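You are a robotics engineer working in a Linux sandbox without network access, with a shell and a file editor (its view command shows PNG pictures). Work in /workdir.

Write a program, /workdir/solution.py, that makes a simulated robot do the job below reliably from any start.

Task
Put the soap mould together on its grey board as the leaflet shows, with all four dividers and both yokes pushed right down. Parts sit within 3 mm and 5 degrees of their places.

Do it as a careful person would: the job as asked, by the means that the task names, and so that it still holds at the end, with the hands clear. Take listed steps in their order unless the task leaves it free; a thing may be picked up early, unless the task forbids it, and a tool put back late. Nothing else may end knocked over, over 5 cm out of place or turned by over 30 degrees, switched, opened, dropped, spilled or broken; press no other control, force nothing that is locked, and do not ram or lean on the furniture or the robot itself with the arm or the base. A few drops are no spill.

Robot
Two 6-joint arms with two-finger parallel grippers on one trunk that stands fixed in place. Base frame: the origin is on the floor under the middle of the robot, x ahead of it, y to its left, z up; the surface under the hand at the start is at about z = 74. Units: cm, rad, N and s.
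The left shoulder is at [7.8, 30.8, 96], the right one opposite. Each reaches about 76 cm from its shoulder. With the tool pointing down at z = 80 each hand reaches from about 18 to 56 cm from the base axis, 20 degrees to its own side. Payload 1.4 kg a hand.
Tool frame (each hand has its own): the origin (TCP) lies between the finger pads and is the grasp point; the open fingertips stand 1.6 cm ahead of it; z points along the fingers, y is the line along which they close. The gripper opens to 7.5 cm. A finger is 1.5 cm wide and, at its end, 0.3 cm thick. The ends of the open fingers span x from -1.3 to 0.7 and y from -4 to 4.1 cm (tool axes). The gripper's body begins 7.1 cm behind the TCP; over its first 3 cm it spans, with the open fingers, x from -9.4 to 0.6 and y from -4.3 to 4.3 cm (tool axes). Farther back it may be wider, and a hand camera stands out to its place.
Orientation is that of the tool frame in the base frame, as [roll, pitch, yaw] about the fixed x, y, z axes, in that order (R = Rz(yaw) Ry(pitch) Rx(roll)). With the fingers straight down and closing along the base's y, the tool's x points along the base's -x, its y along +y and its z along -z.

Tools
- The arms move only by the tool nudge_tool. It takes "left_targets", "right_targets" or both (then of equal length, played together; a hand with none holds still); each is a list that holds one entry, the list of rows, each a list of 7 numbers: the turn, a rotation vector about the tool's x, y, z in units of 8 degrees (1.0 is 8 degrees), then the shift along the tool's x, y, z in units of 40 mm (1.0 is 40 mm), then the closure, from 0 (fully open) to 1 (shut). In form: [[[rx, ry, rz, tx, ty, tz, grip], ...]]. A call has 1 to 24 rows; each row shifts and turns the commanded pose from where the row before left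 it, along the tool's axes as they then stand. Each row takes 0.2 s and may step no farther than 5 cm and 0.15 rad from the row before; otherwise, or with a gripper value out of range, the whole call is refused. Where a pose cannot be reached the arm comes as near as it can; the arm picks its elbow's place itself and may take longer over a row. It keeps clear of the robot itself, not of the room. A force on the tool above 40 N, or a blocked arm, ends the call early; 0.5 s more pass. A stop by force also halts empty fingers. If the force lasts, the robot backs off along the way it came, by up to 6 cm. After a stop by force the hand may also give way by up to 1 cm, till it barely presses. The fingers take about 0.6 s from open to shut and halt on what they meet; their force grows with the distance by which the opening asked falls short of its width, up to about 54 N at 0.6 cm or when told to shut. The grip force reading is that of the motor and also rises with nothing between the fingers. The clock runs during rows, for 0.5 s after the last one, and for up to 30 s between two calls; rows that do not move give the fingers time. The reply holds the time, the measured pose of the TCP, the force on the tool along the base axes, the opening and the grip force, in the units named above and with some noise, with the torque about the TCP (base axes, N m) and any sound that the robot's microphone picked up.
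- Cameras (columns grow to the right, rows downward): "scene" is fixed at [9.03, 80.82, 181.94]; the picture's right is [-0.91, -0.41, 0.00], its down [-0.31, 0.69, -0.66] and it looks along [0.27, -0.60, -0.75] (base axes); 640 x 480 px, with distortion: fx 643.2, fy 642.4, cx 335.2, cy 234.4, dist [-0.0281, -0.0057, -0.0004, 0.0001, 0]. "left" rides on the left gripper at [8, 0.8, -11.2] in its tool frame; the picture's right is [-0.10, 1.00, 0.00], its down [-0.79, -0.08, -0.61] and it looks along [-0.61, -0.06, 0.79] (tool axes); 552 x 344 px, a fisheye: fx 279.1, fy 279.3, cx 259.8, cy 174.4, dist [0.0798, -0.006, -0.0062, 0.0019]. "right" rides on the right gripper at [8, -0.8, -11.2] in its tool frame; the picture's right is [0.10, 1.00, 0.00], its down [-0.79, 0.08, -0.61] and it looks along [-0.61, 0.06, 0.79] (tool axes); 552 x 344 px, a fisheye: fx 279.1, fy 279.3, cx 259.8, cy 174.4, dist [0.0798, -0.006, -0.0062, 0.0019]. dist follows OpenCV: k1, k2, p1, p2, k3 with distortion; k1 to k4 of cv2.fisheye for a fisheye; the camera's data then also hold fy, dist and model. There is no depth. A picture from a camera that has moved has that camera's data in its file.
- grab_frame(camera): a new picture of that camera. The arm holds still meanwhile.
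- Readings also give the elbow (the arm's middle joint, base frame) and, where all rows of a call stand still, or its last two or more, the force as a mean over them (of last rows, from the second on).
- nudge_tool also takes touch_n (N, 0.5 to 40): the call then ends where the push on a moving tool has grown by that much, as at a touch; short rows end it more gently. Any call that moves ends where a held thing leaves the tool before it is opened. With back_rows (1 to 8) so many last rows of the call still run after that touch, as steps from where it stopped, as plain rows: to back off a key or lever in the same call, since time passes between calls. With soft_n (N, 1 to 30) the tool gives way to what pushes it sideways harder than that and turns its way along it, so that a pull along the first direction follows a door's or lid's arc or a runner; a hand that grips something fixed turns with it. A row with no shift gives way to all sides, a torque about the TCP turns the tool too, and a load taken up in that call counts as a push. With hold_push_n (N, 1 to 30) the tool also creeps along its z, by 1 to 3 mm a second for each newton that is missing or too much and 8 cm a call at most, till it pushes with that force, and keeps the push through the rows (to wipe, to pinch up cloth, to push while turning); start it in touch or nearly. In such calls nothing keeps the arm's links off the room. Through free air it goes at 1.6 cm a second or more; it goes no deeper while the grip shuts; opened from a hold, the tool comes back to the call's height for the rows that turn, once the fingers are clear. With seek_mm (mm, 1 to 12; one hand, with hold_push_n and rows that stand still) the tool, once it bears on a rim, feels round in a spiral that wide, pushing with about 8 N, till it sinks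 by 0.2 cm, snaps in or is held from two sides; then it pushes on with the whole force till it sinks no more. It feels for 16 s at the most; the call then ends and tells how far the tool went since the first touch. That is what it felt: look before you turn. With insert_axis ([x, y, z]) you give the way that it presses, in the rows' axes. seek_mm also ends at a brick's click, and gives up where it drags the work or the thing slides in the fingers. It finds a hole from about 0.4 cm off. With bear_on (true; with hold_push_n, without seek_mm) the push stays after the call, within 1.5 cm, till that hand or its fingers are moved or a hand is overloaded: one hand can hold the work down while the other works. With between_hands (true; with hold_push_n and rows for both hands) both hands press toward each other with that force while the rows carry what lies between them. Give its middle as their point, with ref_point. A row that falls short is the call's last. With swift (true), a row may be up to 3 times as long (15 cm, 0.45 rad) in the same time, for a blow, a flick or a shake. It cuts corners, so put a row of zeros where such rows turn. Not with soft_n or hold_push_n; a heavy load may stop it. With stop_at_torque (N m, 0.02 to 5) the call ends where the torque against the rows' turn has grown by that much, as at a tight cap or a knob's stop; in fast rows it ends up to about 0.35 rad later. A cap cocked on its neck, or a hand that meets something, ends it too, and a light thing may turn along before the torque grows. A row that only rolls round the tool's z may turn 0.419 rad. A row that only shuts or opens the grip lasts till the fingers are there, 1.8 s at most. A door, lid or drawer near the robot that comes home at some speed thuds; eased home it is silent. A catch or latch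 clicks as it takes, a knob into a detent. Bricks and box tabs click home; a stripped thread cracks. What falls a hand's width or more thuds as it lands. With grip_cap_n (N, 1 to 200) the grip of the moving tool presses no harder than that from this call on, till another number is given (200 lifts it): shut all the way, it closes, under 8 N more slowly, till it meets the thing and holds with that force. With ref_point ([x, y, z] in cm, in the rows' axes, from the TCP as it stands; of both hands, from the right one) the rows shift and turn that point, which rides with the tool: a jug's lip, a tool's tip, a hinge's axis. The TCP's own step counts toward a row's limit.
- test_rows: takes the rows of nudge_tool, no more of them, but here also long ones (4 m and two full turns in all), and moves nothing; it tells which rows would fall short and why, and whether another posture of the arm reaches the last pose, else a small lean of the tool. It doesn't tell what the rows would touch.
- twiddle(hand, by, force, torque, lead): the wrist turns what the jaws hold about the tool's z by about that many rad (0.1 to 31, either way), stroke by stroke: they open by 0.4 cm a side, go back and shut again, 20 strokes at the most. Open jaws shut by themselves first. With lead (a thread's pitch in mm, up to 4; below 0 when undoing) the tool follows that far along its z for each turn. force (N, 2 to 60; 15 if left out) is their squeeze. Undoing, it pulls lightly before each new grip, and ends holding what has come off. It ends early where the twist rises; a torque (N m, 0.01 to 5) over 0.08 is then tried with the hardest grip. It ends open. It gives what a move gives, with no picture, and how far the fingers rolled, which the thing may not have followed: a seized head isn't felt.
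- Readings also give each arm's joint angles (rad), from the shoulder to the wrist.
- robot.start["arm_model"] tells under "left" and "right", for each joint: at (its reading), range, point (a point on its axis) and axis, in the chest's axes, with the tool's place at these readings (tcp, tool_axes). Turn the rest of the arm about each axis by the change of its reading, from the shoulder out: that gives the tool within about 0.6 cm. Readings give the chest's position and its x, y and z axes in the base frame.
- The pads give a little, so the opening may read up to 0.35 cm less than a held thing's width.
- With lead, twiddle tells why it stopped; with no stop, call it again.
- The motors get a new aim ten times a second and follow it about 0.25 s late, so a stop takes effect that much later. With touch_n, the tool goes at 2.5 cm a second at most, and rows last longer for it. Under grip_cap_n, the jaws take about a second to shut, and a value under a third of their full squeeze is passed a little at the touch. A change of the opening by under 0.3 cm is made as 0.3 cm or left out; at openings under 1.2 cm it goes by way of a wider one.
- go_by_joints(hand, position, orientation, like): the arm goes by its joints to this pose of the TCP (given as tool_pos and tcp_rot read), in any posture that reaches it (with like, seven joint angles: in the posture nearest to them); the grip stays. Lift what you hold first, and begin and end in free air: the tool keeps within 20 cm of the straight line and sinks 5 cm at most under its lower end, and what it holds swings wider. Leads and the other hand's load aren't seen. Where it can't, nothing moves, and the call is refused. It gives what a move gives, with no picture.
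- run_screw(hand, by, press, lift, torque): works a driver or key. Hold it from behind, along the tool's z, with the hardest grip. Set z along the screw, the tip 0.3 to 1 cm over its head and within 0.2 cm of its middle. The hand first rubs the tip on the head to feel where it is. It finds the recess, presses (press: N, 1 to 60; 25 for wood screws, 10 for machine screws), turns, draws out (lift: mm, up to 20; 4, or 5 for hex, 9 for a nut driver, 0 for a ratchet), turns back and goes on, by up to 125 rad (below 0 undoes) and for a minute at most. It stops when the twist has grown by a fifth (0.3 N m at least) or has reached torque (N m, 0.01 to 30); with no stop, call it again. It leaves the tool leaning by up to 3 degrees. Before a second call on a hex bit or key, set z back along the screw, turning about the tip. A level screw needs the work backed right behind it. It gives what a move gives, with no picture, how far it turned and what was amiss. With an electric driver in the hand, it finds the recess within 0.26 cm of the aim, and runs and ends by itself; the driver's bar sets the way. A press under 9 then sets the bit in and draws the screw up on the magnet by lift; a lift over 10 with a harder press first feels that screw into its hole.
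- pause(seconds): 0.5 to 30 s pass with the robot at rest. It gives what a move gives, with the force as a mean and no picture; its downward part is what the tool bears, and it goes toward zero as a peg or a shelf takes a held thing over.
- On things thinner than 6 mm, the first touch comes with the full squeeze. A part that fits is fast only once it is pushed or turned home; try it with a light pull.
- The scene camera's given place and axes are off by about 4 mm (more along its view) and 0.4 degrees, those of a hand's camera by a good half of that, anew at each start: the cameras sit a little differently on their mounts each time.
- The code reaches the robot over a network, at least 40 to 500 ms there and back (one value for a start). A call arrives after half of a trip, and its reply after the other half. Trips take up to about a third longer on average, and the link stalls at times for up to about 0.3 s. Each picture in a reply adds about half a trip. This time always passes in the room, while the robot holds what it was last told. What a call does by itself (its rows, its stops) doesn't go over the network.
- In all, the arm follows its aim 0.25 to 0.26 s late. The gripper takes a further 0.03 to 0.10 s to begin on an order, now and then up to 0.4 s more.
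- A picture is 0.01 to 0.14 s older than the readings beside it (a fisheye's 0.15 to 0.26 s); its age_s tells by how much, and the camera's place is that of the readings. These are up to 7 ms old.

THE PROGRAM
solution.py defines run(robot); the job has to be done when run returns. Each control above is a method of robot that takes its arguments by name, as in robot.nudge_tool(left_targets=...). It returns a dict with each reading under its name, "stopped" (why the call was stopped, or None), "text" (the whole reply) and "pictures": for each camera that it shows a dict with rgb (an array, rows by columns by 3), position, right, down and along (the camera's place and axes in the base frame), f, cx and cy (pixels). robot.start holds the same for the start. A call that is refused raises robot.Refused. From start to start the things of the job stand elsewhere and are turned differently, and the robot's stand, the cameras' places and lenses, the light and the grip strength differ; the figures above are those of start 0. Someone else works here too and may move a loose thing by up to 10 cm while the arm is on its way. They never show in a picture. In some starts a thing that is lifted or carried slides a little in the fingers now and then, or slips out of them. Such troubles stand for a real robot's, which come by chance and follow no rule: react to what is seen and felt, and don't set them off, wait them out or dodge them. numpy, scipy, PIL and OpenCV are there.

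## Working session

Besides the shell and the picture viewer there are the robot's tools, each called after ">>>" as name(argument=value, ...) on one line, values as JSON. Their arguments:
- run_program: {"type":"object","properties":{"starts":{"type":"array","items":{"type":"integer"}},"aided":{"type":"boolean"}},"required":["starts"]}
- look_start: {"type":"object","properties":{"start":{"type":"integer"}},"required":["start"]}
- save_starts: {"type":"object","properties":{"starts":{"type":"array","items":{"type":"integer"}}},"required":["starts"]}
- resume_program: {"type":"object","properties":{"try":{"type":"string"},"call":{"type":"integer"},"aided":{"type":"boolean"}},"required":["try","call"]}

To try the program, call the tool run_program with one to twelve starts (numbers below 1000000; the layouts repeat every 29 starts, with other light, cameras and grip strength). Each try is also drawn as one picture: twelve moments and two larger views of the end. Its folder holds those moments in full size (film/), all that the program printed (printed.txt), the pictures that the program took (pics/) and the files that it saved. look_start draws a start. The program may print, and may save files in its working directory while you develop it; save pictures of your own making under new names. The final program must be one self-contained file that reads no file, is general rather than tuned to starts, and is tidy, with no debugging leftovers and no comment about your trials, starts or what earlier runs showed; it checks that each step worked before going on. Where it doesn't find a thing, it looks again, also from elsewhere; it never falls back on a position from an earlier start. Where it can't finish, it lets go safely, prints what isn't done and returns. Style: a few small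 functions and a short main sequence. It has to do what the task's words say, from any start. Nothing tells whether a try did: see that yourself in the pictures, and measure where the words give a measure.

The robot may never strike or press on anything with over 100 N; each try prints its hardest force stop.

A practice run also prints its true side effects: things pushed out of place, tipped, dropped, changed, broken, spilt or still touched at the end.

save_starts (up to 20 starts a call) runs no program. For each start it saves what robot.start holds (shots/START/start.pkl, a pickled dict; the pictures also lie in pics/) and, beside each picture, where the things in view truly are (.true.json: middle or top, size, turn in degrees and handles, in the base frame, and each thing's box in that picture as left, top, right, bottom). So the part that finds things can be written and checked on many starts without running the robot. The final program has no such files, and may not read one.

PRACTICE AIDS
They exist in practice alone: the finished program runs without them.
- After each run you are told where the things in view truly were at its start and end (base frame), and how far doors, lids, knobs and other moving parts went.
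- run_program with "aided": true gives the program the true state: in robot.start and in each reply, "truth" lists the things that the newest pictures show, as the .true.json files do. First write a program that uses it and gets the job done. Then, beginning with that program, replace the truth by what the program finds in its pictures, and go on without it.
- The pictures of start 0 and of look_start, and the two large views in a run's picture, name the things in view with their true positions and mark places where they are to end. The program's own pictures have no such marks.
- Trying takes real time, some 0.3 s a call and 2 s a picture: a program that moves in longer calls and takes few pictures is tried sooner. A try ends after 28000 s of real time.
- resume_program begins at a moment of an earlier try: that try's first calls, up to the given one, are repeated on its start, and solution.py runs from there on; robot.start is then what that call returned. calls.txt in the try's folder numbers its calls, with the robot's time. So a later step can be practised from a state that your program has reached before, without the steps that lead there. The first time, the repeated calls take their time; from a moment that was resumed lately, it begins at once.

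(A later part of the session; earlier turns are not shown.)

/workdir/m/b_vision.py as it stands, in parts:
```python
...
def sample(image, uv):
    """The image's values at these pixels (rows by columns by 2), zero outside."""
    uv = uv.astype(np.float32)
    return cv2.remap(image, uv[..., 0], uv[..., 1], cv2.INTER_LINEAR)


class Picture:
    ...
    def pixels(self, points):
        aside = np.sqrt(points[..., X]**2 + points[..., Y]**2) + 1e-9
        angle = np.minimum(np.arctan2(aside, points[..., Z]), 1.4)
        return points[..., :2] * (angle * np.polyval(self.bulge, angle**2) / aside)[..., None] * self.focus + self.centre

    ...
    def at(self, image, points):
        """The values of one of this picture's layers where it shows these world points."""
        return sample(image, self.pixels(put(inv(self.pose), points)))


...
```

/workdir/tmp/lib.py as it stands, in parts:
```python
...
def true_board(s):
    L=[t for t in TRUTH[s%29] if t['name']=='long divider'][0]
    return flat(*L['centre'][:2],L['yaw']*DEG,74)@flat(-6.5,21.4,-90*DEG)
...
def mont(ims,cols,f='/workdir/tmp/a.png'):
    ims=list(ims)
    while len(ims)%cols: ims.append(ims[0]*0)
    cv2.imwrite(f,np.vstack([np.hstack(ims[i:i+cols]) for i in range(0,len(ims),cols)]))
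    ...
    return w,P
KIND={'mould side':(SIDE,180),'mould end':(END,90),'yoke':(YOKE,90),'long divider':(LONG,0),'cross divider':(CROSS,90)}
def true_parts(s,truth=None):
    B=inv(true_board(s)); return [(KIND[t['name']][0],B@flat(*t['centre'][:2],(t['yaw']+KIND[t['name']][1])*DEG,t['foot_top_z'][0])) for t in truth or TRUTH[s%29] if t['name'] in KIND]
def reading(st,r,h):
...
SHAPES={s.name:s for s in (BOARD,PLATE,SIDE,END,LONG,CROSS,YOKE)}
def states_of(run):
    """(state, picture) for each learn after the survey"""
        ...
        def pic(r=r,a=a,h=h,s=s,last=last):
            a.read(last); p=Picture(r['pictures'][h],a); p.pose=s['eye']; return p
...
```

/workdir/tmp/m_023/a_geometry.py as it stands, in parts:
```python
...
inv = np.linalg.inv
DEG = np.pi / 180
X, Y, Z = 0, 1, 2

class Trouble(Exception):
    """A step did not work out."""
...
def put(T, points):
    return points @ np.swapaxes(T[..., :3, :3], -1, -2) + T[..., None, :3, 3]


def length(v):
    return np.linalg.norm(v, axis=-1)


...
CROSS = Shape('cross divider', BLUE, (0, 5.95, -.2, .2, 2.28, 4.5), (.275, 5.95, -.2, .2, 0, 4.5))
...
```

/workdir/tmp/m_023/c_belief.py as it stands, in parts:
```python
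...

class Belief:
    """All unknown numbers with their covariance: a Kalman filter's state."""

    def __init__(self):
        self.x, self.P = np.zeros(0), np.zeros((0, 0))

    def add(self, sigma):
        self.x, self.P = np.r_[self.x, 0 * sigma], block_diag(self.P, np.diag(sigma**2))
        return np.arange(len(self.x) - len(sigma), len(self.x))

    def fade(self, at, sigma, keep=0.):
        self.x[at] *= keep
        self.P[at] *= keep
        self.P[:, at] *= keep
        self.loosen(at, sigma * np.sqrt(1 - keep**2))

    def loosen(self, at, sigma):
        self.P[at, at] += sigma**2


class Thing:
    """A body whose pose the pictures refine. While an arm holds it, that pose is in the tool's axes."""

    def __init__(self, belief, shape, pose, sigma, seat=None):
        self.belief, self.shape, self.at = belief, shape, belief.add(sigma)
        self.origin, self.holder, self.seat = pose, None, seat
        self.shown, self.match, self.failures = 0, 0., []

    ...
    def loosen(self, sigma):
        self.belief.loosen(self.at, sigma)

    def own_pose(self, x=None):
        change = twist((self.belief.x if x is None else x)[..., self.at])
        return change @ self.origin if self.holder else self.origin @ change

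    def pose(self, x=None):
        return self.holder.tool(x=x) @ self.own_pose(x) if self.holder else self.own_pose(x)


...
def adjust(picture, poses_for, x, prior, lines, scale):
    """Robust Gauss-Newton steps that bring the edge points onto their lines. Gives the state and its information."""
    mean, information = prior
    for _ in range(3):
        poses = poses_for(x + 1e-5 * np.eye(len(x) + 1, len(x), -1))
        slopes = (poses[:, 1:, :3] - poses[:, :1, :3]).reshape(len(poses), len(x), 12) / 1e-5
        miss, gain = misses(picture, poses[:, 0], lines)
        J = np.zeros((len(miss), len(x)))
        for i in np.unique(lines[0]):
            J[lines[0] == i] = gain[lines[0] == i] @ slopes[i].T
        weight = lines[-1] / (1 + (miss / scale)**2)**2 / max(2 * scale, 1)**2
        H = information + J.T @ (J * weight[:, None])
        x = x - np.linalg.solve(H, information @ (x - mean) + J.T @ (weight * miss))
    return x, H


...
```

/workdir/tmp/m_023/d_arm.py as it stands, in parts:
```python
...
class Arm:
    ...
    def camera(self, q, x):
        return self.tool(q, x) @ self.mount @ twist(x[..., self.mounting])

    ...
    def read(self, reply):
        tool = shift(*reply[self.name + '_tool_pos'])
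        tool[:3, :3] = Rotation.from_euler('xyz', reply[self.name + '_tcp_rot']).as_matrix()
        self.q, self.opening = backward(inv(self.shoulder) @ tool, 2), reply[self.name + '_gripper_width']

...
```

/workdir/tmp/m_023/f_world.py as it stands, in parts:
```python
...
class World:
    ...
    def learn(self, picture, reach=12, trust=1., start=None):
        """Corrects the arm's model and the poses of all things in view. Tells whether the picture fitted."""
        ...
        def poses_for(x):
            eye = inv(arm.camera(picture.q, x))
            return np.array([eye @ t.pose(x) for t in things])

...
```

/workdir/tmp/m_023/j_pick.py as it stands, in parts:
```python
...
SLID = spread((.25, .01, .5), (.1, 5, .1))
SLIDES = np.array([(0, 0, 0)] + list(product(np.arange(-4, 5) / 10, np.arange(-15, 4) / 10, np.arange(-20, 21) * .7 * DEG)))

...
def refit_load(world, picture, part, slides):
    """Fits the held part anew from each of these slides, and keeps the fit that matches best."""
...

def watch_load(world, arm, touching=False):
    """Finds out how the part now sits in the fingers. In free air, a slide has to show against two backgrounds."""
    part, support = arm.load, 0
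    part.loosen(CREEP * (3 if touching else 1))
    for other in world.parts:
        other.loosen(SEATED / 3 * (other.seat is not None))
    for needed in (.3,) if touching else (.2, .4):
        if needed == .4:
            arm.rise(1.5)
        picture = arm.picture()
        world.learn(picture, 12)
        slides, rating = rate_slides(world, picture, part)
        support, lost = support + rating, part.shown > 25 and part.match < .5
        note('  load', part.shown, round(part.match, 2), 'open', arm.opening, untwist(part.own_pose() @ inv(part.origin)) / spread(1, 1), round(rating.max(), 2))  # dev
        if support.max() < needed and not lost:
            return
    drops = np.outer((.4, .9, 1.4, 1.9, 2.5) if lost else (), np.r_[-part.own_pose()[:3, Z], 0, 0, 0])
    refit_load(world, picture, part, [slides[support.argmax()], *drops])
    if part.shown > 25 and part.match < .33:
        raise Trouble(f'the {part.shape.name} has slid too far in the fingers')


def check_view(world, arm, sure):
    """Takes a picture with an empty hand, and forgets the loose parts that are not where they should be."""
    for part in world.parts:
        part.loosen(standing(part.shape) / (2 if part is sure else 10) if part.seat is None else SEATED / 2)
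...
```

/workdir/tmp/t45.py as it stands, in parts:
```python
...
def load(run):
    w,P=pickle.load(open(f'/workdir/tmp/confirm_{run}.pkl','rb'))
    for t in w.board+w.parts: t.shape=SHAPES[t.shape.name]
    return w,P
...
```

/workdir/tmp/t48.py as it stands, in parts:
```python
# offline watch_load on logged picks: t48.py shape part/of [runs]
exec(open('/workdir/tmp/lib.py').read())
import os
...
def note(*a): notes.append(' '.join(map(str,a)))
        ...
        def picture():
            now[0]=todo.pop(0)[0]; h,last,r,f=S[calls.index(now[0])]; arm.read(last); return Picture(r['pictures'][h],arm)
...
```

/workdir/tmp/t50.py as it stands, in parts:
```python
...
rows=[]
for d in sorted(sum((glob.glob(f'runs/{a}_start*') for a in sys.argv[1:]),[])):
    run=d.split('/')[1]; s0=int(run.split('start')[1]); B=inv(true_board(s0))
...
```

View /workdir/tmp/b.png

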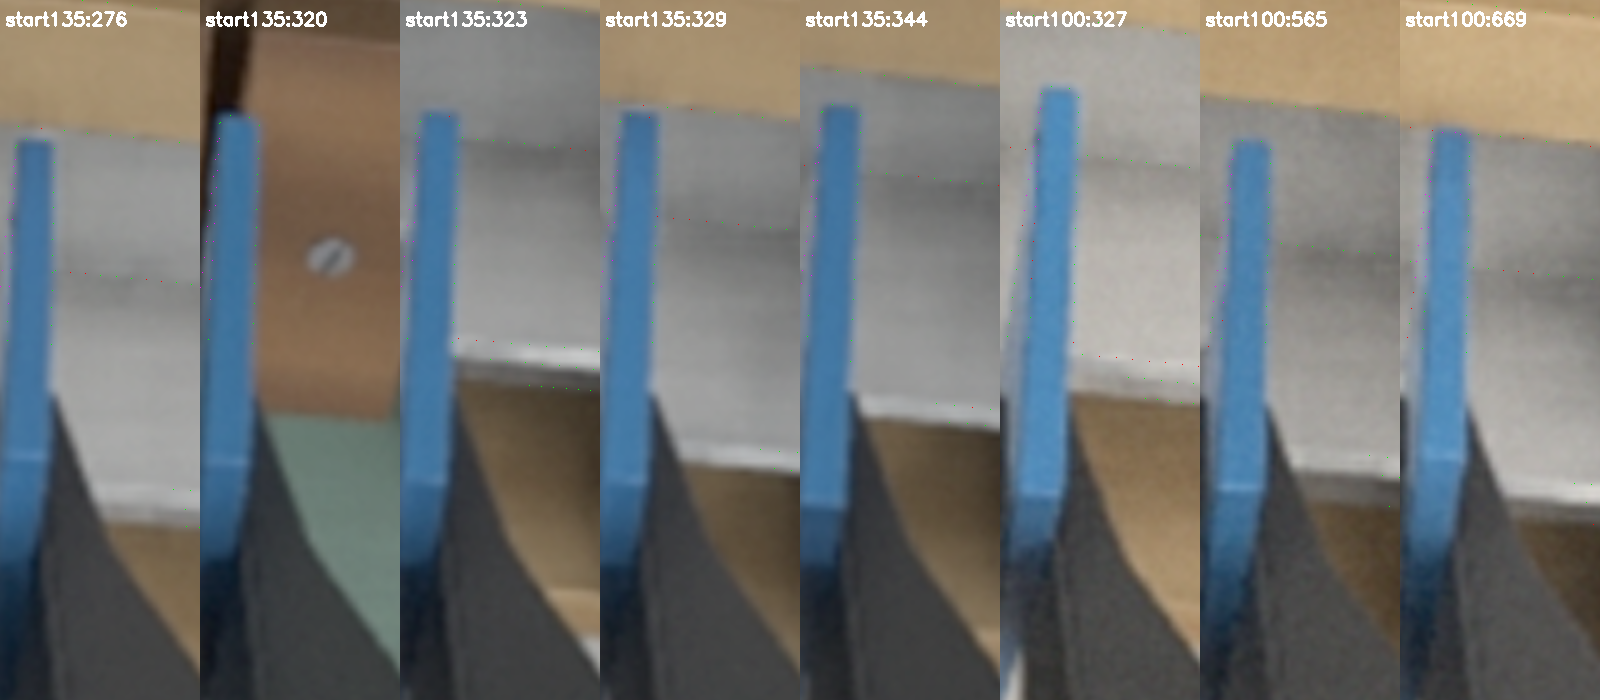

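View /workdir/tmp/a.png

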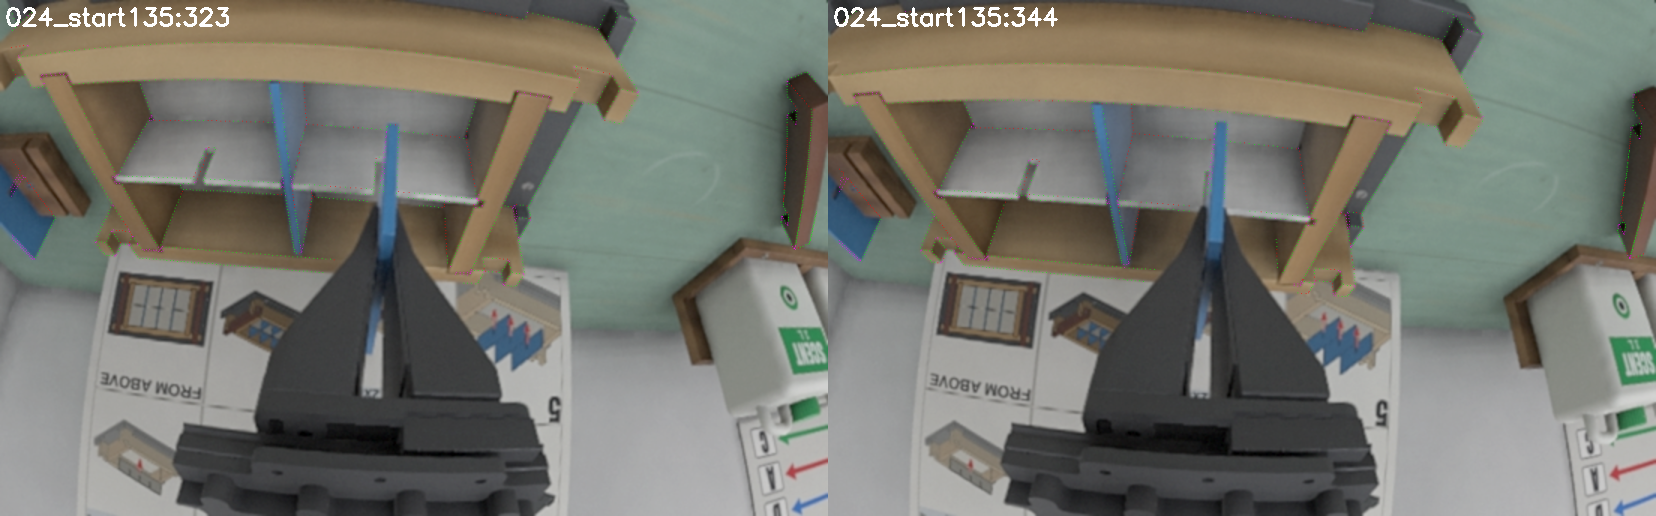

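```bash
cd /workdir; cat > tmp/t52.py <<'E'
# zoom on the slit between the fingers, with the believed far corners
exec(open('/workdir/tmp/lib.py').read())
out=[]
import os
NAME=os.environ.get('SH','cross divider'); sh=SHAPES[NAME]
for run in sys.argv[1:]:
    picks=[]; cur=None
    for s,p in states_of(run):
        held=[i for i,t in enumerate(s['things']) if t[4] and t[0]==NAME]
        if not held: cur=None; continue
        if cur is None: cur=[]; picks.append(cur)
        cur.append((s,p,held[0]))
    for cur in picks:
        s,p,i=cur[min(4,len(cur)-1)]; pic=p(); sc=4
        o=cv2.resize(np.clip(255*(pic.rgb[...,::-1]/255.)**.7,0,255).astype(np.uint8),None,fx=sc,fy=sc,interpolation=cv2.INTER_CUBIC)
        for u in pic.pixels(put(s['scene'][i][1],np.array(list(product(*sh.bounds))))): cv2.circle(o,tuple(((u+.5)*sc-.5).round().astype(int)),1,(0,0,255),-1)
        x=int(pic.pixels(put(inv(pic.arm.mount),np.array([[-4.,0,0]])))[0,0]*sc); o=o[560:1160,x-66:x+67].copy(); cv2.putText(o,run[9:]+':%d'%s['call'],(3,15),0,.5,(255,255,255),1); out.append(o)
mont(out,12)
E
python3 tmp/t52.py 024_start135 023_start100 023_start101 022_start89 021_start82 021_start85 022_start30 022_start62
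```

```text
(no output)
```

View /workdir/tmp/a.png

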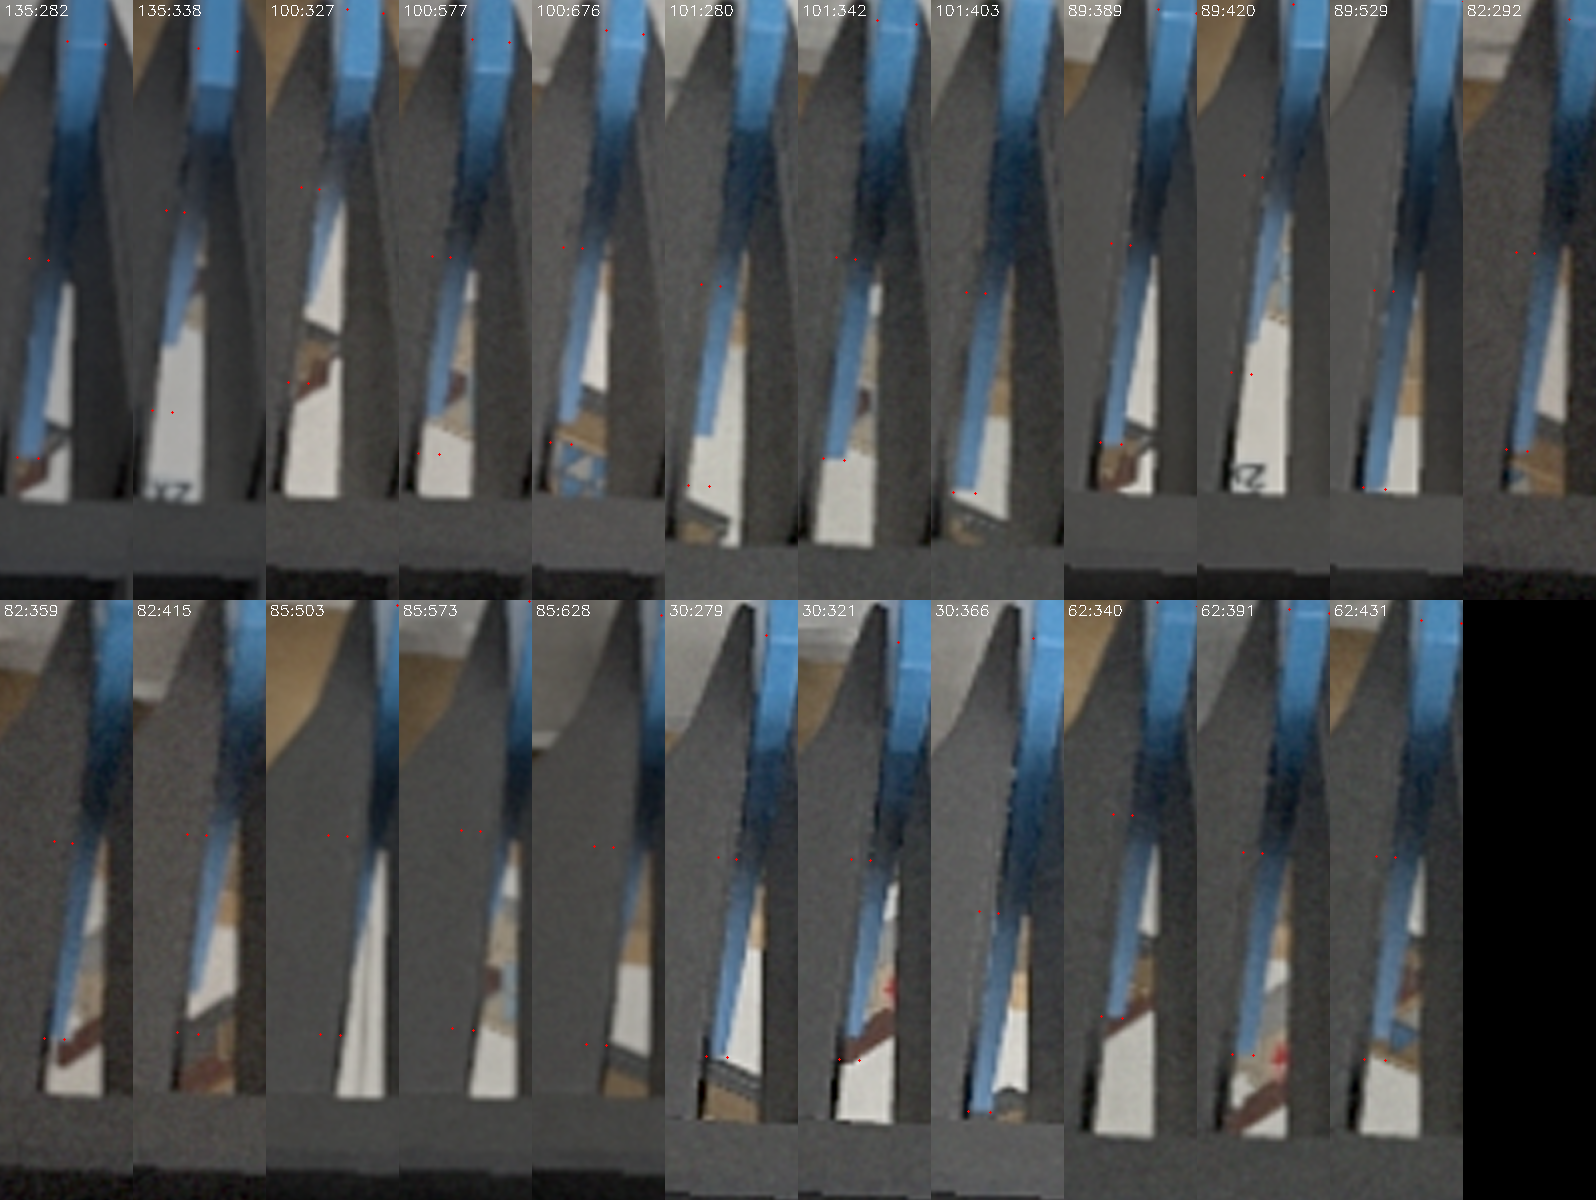

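```bash
cd /workdir; cat > tmp/t53.py <<'E'
# collect patches round the believed near top corner of a held cross divider
exec(open('/workdir/tmp/lib.py').read())
sh=CROSS; data=[]
k,n=map(int,sys.argv[1].split('/'))
runs=[d.split('/')[1] for a in ('021','022','023','024') for d in sorted(glob.glob(f'runs/{a}_start*'))][k::n]
for run in runs:
    B=inv(true_board(int(run.split('start')[1]))); last={}
    try: last={s['call']:(s,p) for s,p in states_of(run)}
    except Exception as e: print(run,e); continue
    npick=0; held0=False
    for c,(s,p) in last.items():
        held=[i for i,t in enumerate(s['things']) if t[4] and t[0]==sh.name]
        if not held: held0=False; continue
        if not held0: npick+=1; cnt=0
        held0=True; cnt+=1
        if cnt>14: continue
        i=held[0]; T=s['things'][i][1]; C=s['scene'][i][1]; pic=p()
        mid=put(T,np.array([[0,0,sh.height/2]]))[0]; u=[u for u in s['truth'] or [] if u['name']==sh.name]
        if not u: continue
        u=min(u,key=lambda u:length(put(B,np.array([u['centre']]))[0]-mid)); z=put(T,np.array(list(product(*sh.bounds))))[:,2]
        piv=(np.diff(u['foot_top_z'])[0]-np.ptp(z))/(2*sh.half_length)/DEG
        near=np.sign(inv(C)[0,3]); a,b,c0=pic.pixels(put(C,np.array([(near*sh.half_length,y,z) for y,z in ((-.2,4.5),(.2,4.5),(0,3.5))])))
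        u0=(a+b)/2; d=(u0-c0)/length(u0-c0); ticks=np.arange(-20,30,.25)
        uv=u0+ticks[:,None,None]*d+np.linspace(-1,1,9)[:,None]*(b-a)/2
        data.append(dict(run=run,call=c,pick=npick,piv=piv,patch=sample(pic.rgb,uv),u0=u0,C=C,mount=pic.arm.mount,dz=mid[2]-put(B,np.array([u['centre']]))[0][2]))
pickle.dump(data,open(f'tmp/ridge_{k}.pkl','wb')); print(len(data))
E
(python3 tmp/t53.py 0/2 & python3 tmp/t53.py 1/2; wait)
```

```text
584
604
```

```bash
cd /workdir; cat > tmp/t54.py <<'E'
import pickle,numpy as np,cv2
from scipy import ndimage
D=sum((pickle.load(open(f'tmp/ridge_{k}.pkl','rb')) for k in (0,1)),[]); D.sort(key=lambda d:(d['run'],d['call']))
ticks=np.arange(-20,30,.25)
P=np.array([d['patch'][:,2:7].mean(1) for d in D])  # n,ticks,3
def resp(P,ch,s):
    I=np.log(P[...,ch].sum(-1)+5); return -ndimage.gaussian_filter1d(I,s*4,axis=1,order=2)*16
im=np.clip(255*(P/255)**.7,0,255).astype(np.uint8)[...,::-1].transpose(1,0,2)
R=resp(P,[0,1],.8); R2=np.clip(128+R.T*2500,0,255).astype(np.uint8)
o=np.vstack([im,np.dstack([R2]*3)]).copy()
for i,d in enumerate(D): o[int(np.clip(280+4*d['piv'],0,399)),i]=(0,0,255)
cv2.imwrite('tmp/a.png',cv2.resize(o,None,fx=1.5,fy=2.5,interpolation=cv2.INTER_NEAREST))
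E
python3 tmp/t54.py
```

```text
(no output)
```

View /workdir/tmp/a.png

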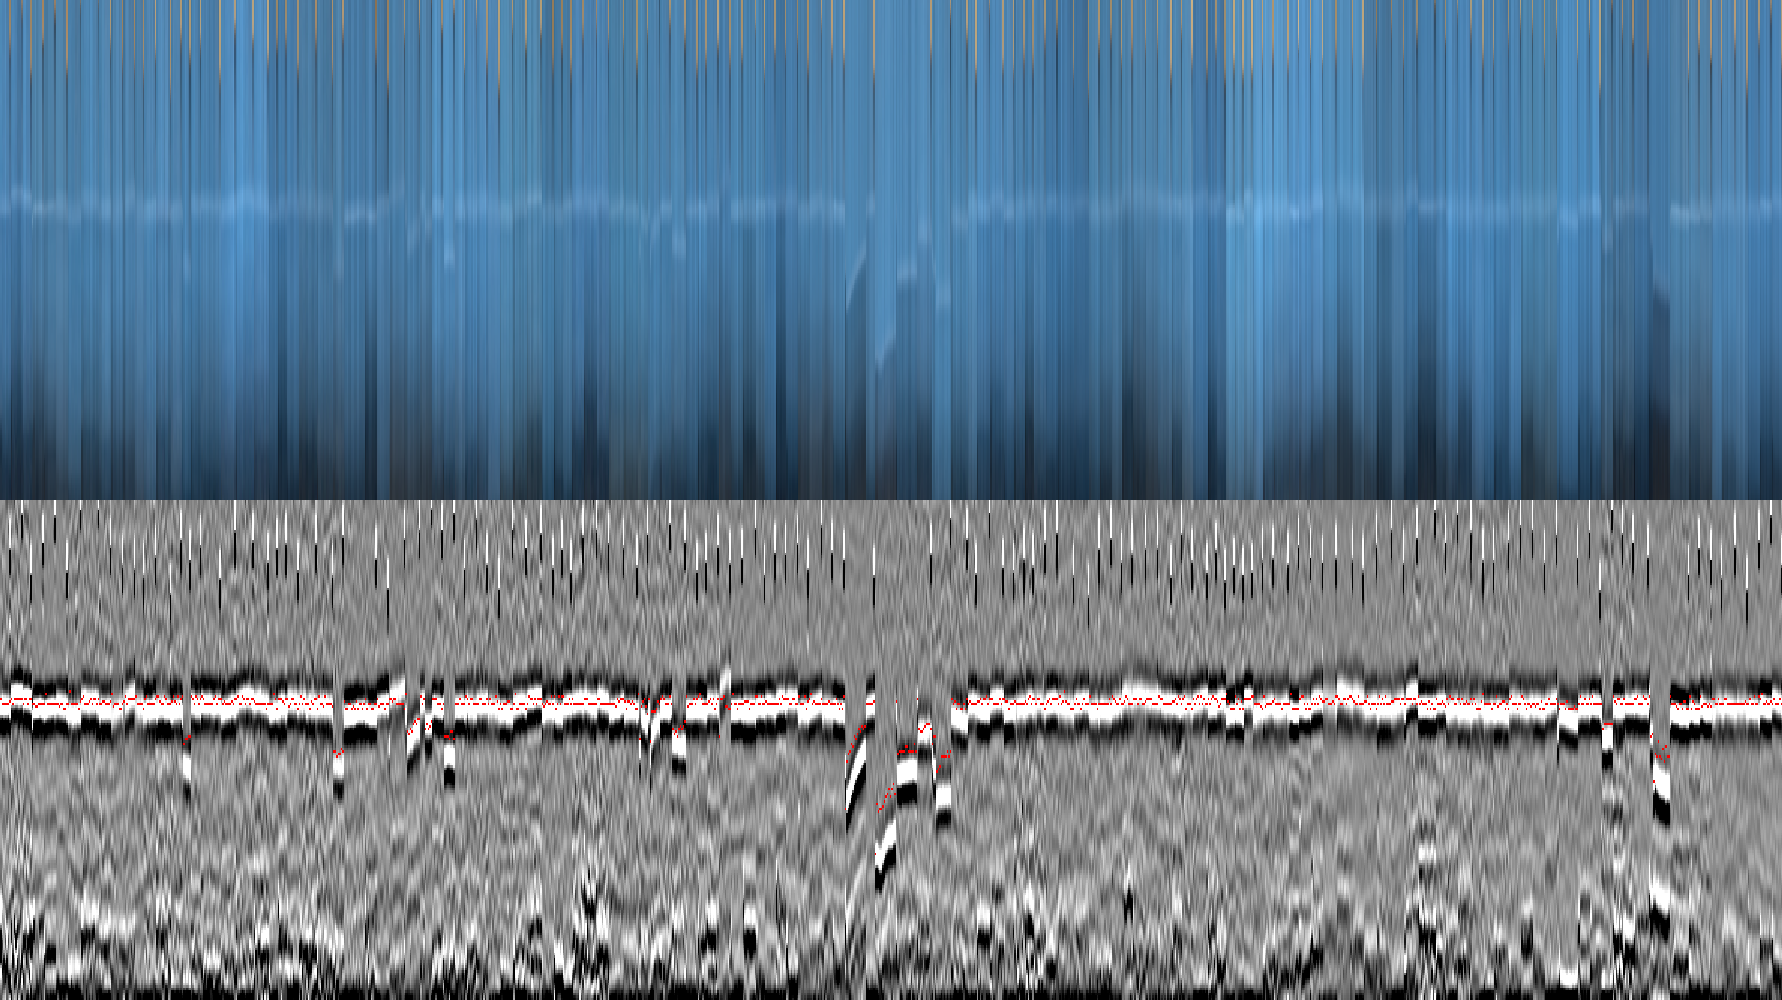

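```bash
cd /workdir; cat >> tmp/t54.py <<'E'
piv=np.array([d['piv'] for d in D])
for name,I in ('r',P[...,0]),('rg',P[...,:2].mean(-1)),('rgb',P.mean(-1)):
  for s in .7,1.,1.3:
    R=-ndimage.gaussian_filter1d(I,s*4,axis=1,order=2)*16/I[:,60:72].mean(1)[:,None]
    ok=(ticks>-7)&(ticks<20); b=(R*ok).argmax(1); pk=R[np.arange(len(R)),b]; off=ticks[b]
    second=(R*ok*(abs(ticks-off[:,None])>3)).max(1)
    res=off-1.25*piv; res-=np.median(res)
    print(name,s,'bias',np.median(off[abs(piv)<1]),'res',np.percentile(abs(res),[50,90,99,100]).round(2),'peak',np.percentile(pk,[0,1,50]).round(3),'second',np.percentile(second,[50,99,100]).round(3),'ratio',np.sort(pk/second)[:6].round(2))
for d,o,r in zip(D,off,res):
    if abs(r)>2.2: print(d['run'],d['call'],round(d['piv'],1),o,round(d['dz'],2))
E
python3 tmp/t54.py
```

```text
r 0.7 bias 0.5 res [0.42 1.21 2.64 9.82] peak [0.057 0.073 0.192] second [0.033 0.07  0.084] ratio [1.64 1.79 1.83 1.88 2.   2.  ]
r 1.0 bias 0.5 res [0.4  1.2  2.65 9.58] peak [0.04  0.053 0.121] second [0.02  0.043 0.052] ratio [1.72 2.07 2.17 2.17 2.24 2.3 ]
r 1.3 bias 0.5 res [0.41 1.19 2.54 9.56] peak [0.029 0.038 0.076] second [0.013 0.028 0.043] ratio [1.62 1.76 1.88 1.9  2.06 2.26]
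rg 0.7 bias 0.5 res [0.41 1.2  2.63 9.82] peak [0.034 0.046 0.126] second [0.022 0.044 0.059] ratio [1.68 1.84 1.84 1.94 1.95 2.08]
rg 1.0 bias 0.5 res [0.41 1.2  2.63 9.81] peak [0.023 0.034 0.08 ] second [0.014 0.027 0.038] ratio [1.91 1.96 2.05 2.06 2.08 2.12]
rg 1.3 bias 0.5 res [0.43 1.18 2.46 9.79] peak [0.016 0.024 0.051] second [0.01  0.019 0.029] ratio [1.66 1.69 1.73 1.92 1.94 2.02]
rgb 0.7 bias 0.5 res [0.41 1.2  2.64 9.81] peak [0.025 0.035 0.095] second [0.017 0.034 0.047] ratio [1.61 1.62 1.78 1.88 1.91 2.03]
rgb 1.0 bias 0.5 res [0.41 1.19 2.62 9.81] peak [0.016 0.026 0.062] second [0.011 0.022 0.03 ] ratio [1.52 1.76 1.79 1.89 1.91 2.05]
rgb 1.3 bias 0.5 res [ 0.43  1.21  2.47 10.03] peak [0.012 0.018 0.04 ] second [0.008 0.016 0.023] ratio [1.31 1.61 1.63 1.68 1.75 1.8 ]
021_start62 457 -0.9 1.25 0.02
021_start69 370 3.6 7.0 0.2
021_start85 497 -0.1 4.5 0.05
021_start85 539 0.9 -1.25 -0.13
022_start69 467 3.7 -5.25 0.94
022_start69 480 0.7 -2.5 0.02
022_start69 484 0.7 -2.75 0.08
022_start69 487 0.8 -2.75 0.02
022_start69 491 0.8 -2.0 0.03
022_start89 414 10.8 6.25 1.16
022_start89 420 5.4 9.25 0.09
022_start89 432 4.5 8.25 0.04
022_start89 442 3.5 7.0 0.07
023_start100 321 15.4 15.0 1.26
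023_start101 305 5.2 9.25 0.32
023_start101 312 5.1 9.5 0.29
024_start135 335 8.1 7.25 0.59
024_start135 348 4.1 7.5 0.26
```

```bash
cd /workdir; rm -rf tmp/m_024; cp -r m tmp/m_024; python3 - <<'E'
import re
p='m/c_belief.py'; s=open(p).read()
s=s.replace('''        self.P[at, at] += sigma**2

''','''        self.P[at, at] += sigma**2

    def observe(self, miss, sigma):
        """Takes in one measurement; miss tells how far states are from it."""
        values = miss(neighbours(self.x))
        slope = (values[1:] - values[0]) / TINY
        gain = self.P @ slope / (slope @ self.P @ slope + sigma**2)
        self.x, self.P = self.x - gain * values[0], self.P - np.outer(gain, slope @ self.P)

''',1)
s=s.replace('''class Belief:''','''def neighbours(x):
    """The state, followed by copies of it with a tiny step in each of its numbers."""
    return x + TINY * np.eye(len(x) + 1, len(x), -1)


class Belief:''',1)
s=s.replace("poses_for(x + 1e-5 * np.eye(len(x) + 1, len(x), -1))","poses_for(neighbours(x))").replace("len(x), 12) / 1e-5","len(x), 12) / TINY")
open(p,'w').write(s)
p='m/a_geometry.py'; s=open(p).read()
s=s.replace("DEG = np.pi / 180\n","DEG, TINY = np.pi / 180, 1e-5\n",1)
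open(p,'w').write(s)
p='m/j_pick.py'; s=open(p).read()
s=s.replace('''def watch_load(''','''def watch_tilt(world, picture, part):
    """A held cross divider is seen edge-on. Its tilt shows only in the bright line at its near top corner."""
    near = np.sign(inv(part.own_pose())[X, 3]) * CROSS.half_length
    strip = np.array([[(near, y, CROSS.height + z) for y in (-.1, 0, .1)] for z in np.arange(-.8, 1.2, .015)])
    red = picture.at(picture.rgb, put(part.pose(), strip))[..., 0].mean(1)
    shine = -ndimage.gaussian_filter1d(red, 4, order=2)[12:-12] / np.median(red)
    if shine.max() < .002:
        return

    def row(x, point):
        return picture.pixels(put(inv(part.holder.camera(picture.q, x)) @ part.pose(x), point[None]))[..., 0, 1]

    def miss(x):
        return row(x, np.array([near, 0, CROSS.height + BEVEL])) - seen

    seen = row(world.belief.x, strip[12 + shine.argmax(), 1])
    note('  TILT', round(miss(world.belief.x), 1), round(shine.max() * 16, 3))  # dev
    if abs(miss(world.belief.x)) > TRIG:
        part.loosen(SLID)
        world.learn(picture, 6)
    world.belief.observe(miss, .5)


def watch_load(''',1)
s=s.replace('''            return
    drops = np.outer((.4, .9, 1.4, 1.9, 2.5) if lost else (), np.r_[-part.own_pose()[:3, Z], 0, 0, 0])
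    refit_load(world, picture, part, [slides[support.argmax()], *drops])
    if part.shown > 25 and part.match < .33:
        raise Trouble(f'the {part.shape.name} has slid too far in the fingers')
''','''            break
    else:
        drops = np.outer((.4, .9, 1.4, 1.9, 2.5) if lost else (), np.r_[-part.own_pose()[:3, Z], 0, 0, 0])
        refit_load(world, picture, part, [slides[support.argmax()], *drops])
        if part.shown > 25 and part.match < .33:
            raise Trouble(f'the {part.shape.name} has slid too far in the fingers')
    if part.shape is CROSS:
        watch_tilt(world, picture, part)
''',1)
s=s.replace("SLIDES = ","BEVEL, TRIG = .03, 2\nSLIDES = ",1)
open(p,'w').write(s)
E
(python3 tmp/t48.py cross 0/2 > tmp/c0.txt & python3 tmp/t48.py cross 1/2 > tmp/c1.txt; wait); sort tmp/c0.txt tmp/c1.txt | tee tmp/cross_new.txt
```

```text
021_start69 cross 353 piv [-0.2  1.1  0.5  0.5  0.6  0.6] along,up [0.3 0.7] m 1.00 own 3.5  
021_start69 cross 384 piv [-0.5 -0.1  0.3 -0.4 -0.3  0.4 -0.1] along,up [ 0.7 -0.1] m 1.00 own -0.2  
021_start69 cross 426 piv [-0.5 -0.2  0.3  0.3  0.3  0.5  0.4  0.4] along,up [ 0.2 -0. ] m 1.00 own 0.0  
021_start82 cross 271 piv [ 0.4 -0.5  0.4 -0.5  0.4  0.4  0.3  0.9] along,up [ 0.7 -0. ] m 0.79 own -0.4  
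021_start82 cross 341 piv [ 0.7 -0.4  0.4  0.4  0.7 -0.3  0.4  0.4] along,up [-0.2 -0. ] m 0.83 own -0.3  
021_start82 cross 399 piv [1.4 1.8 1.9 1.5 1.4 1.9 1.8] along,up [-1.2  2.2] m 0.64 own 4.1  
021_start85 cross 497 piv [-0.3 -0.5 -0.7 -0.6 -0.  -0.5 -0.5] along,up [0.9 0.2] m 0.80 own -0.2 S 
021_start85 cross 553 piv [-0.2  0.5  0.5  0.2  0.7  0.4  0.5  0.8] along,up [ 0.1 -0.1] m 0.88 own 3.2  
021_start85 cross 609 piv [-0.5  0.4 -0.4  2.8  2.2  2.7  2.6  2.4] along,up [0.2 2.1] m 0.87 own 0.3  
022_start30 cross 265 piv [-0.  -0.3 -0.1  0.4  0.4  0.4  0.7] along,up [0.7 0.3] m 0.89 own -0.1  
022_start30 cross 300 piv [0.3 1.2 0.9 0.8 1.1 0.9 0.8 1. ] along,up [0.2 1.3] m 0.81 own 3.1  
022_start30 cross 347 piv [ 0.4  0.4  0.4 -0.   0.4  0.4  0.2] along,up [0.2 0.4] m 1.00 own 0.1  
022_start62 cross 334 piv [-0.1 -0.1 -0.   0.2 -0.1 -0.5 -0.3] along,up [ 1.5 -1.1] m 0.85 own 4.6 S 
022_start62 cross 375 piv [-0.1 -0.3 -0.   0.4  0.4  0.4 -0.2] along,up [ 0.6 -0.1] m 0.84 own -0.2  
022_start62 cross 415 piv [ 0.4 -0.1  0.2  0.2  0.7  0.1  0.1  0.2] along,up [ 0.5 -0.2] m 0.77 own 2.9  
022_start69 cross 237 piv [-0.2  0.5  0.3  0.2  0.3 -0.1  0.3 -0.1] along,up [ 0.5 -0.5] m 1.00 own -0.2  
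022_start69 cross 285 piv [-0.2 -0.6 -0.   0.4  0.4  0.4] along,up [0.6 0.4] m 0.89 own -0.2  
022_start69 cross 321 piv [ 0.4  0.4 -0.3  0.3 -0.2  0.8  0.5 -0. ] along,up [0.6 0. ] m 1.00 own -0.4  
022_start69 cross 467 piv [ 0.8 -0.  -1.  -0.3 -0.5 -0.8 -0.4] along,up [-0.3  1.4] m 0.97 own 3.3 S 
022_start89 cross 373 piv [ 0.4  0.5 -0.   0.2  0.6  0.3  0.5 -0.1] along,up [ 0.8 -0.5] m 0.90 own 0.0  
022_start89 cross 414 piv [ 0.5 -0.1 -0.1 -0.4 -0.1 -0.1 -0.3] along,up [ 1.6 -1.6] m 0.83 own 11.9 S 
022_start89 cross 513 piv [0.1 0.4 0.3 0.3 0.4 0.3] along,up [ 0.5 -0.5] m 0.87 own -0.1  
023_start100 cross 321 piv [1.8 1.9 1.9 1.5 1.6 1.3 1.2] along,up [0.6 1.6] m 0.74 own 15.1 S 
023_start100 cross 556 piv [0.1 1.1 1.2 1.  1.4 1.4 0.9 1. ] along,up [-0.2  1.6] m 1.00 own 4.7  
023_start100 cross 660 piv [0.4 0.1 0.4 0.4 0.2 0.6 0.4 0.5] along,up [-0.2  0.2] m 0.81 own 2.7  
023_start101 cross 264 piv [0.4 0.8 0.6 0.7 0.4 0.3 0.3] along,up [ 1.1 -0.5] m 0.81 own 6.9  
023_start101 cross 326 piv [-0.4 -0.1  0.3  0.4 -0.2  0.   0.1  0.3] along,up [ 0.8 -0.6] m 0.85 own 0.2  
023_start101 cross 388 piv [0.4 0.2 0.3 0.3 0.4 0.4] along,up [-0.2  0.4] m 0.86 own -0.1  
023_start102 cross 229 piv [ 0.2  0.2 -0.1  0.4 -0.1 -0.  -0.2  0.4] along,up [ 1.1 -0.4] m 1.00 own -0.1  
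023_start102 cross 281 piv [-0.2 -0.5  0.2  0.1  0.1 -0.  -0.7 -0. ] along,up [0.4 0.7] m 1.00 own -0.6  
023_start102 cross 329 piv [-0.2 -0.   0.5  0.5  0.3  0.4  0.5] along,up [ 0.2 -0. ] m 1.00 own -0.1  
023_start103 cross 277 piv [0.1 0.2 0.5 0.3 0.5 0.4 0.4] along,up [0.3 0.3] m 0.74 own -0.4  
023_start103 cross 314 piv [ 0.3  0.2 -0.5 -0.6  0.1 -0.3] along,up [0.7 0.4] m 0.78 own -0.4  
023_start103 cross 348 piv [-0.2  0.4 -0.4 -0.3  0.2  0.4  0.5  0.9] along,up [0.2 0.9] m 0.82 own -0.6  
023_start105 cross 261 piv [-0.   0.1  0.2  0.4  0.4  0.8  0.2] along,up [0.7 0.1] m 0.86 own -0.1  
023_start105 cross 298 piv [ 0.4  0.3  0.4  0.4  0.3  0.5 -0.1  0.2] along,up [ 0.9 -0.2] m 0.81 own -0.0  
023_start105 cross 341 piv [-0.2 -0.1  0.2  0.5  0.4 -0.3  0.5] along,up [ 0.6 -0.1] m 0.85 own -0.1  
023_start106 cross 379 piv [ 0.2  0.5 -0.9 -0.5 -0.3 -0.2 -0. ] along,up [0.1 1. ] m 0.64 own -1.1  
023_start106 cross 416 piv [-0.4 -0.7 -0.7 -0.3 -0.7 -0.7 -0.2 -0.1] along,up [0.6 0.5] m 0.65 own -1.1  
023_start106 cross 469 piv [-0.4 -0.3 -0.3 -0.5  0.  -0.   0.2  0.2] along,up [0.4 1.3] m 0.70 own -0.9  
023_start109 cross 339 piv [-0.3  0.4 -0.1  0.5  0.4  0.5] along,up [ 0.7 -0.2] m 0.83 own -0.1  
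023_start109 cross 371 piv [-0.2  0.1 -0.1  0.7  0.4  0.4] along,up [ 0.4 -0.5] m 0.88 own -0.2  
023_start109 cross 404 piv [-0.3 -0.3 -0.6 -0.6 -0.5 -0.6] along,up [0.1 0.2] m 0.88 own -0.6  
023_start91 cross 219 piv [ 0.1 -0.5  0.7  0.6  0.8  0.7  0.6] along,up [ 0.7 -0.2] m 1.00 own -0.1  
023_start91 cross 257 piv [-0.1 -0.3 -0.3  0.4  0.9  0.5  0.8  0.7] along,up [0.6 0.1] m 0.85 own -0.3  
023_start91 cross 300 piv [ 0.4 -0.4  0.2 -0.3  0.1 -0.1 -0.5  0.4] along,up [0.4 0.3] m 1.00 own -0.5  
```

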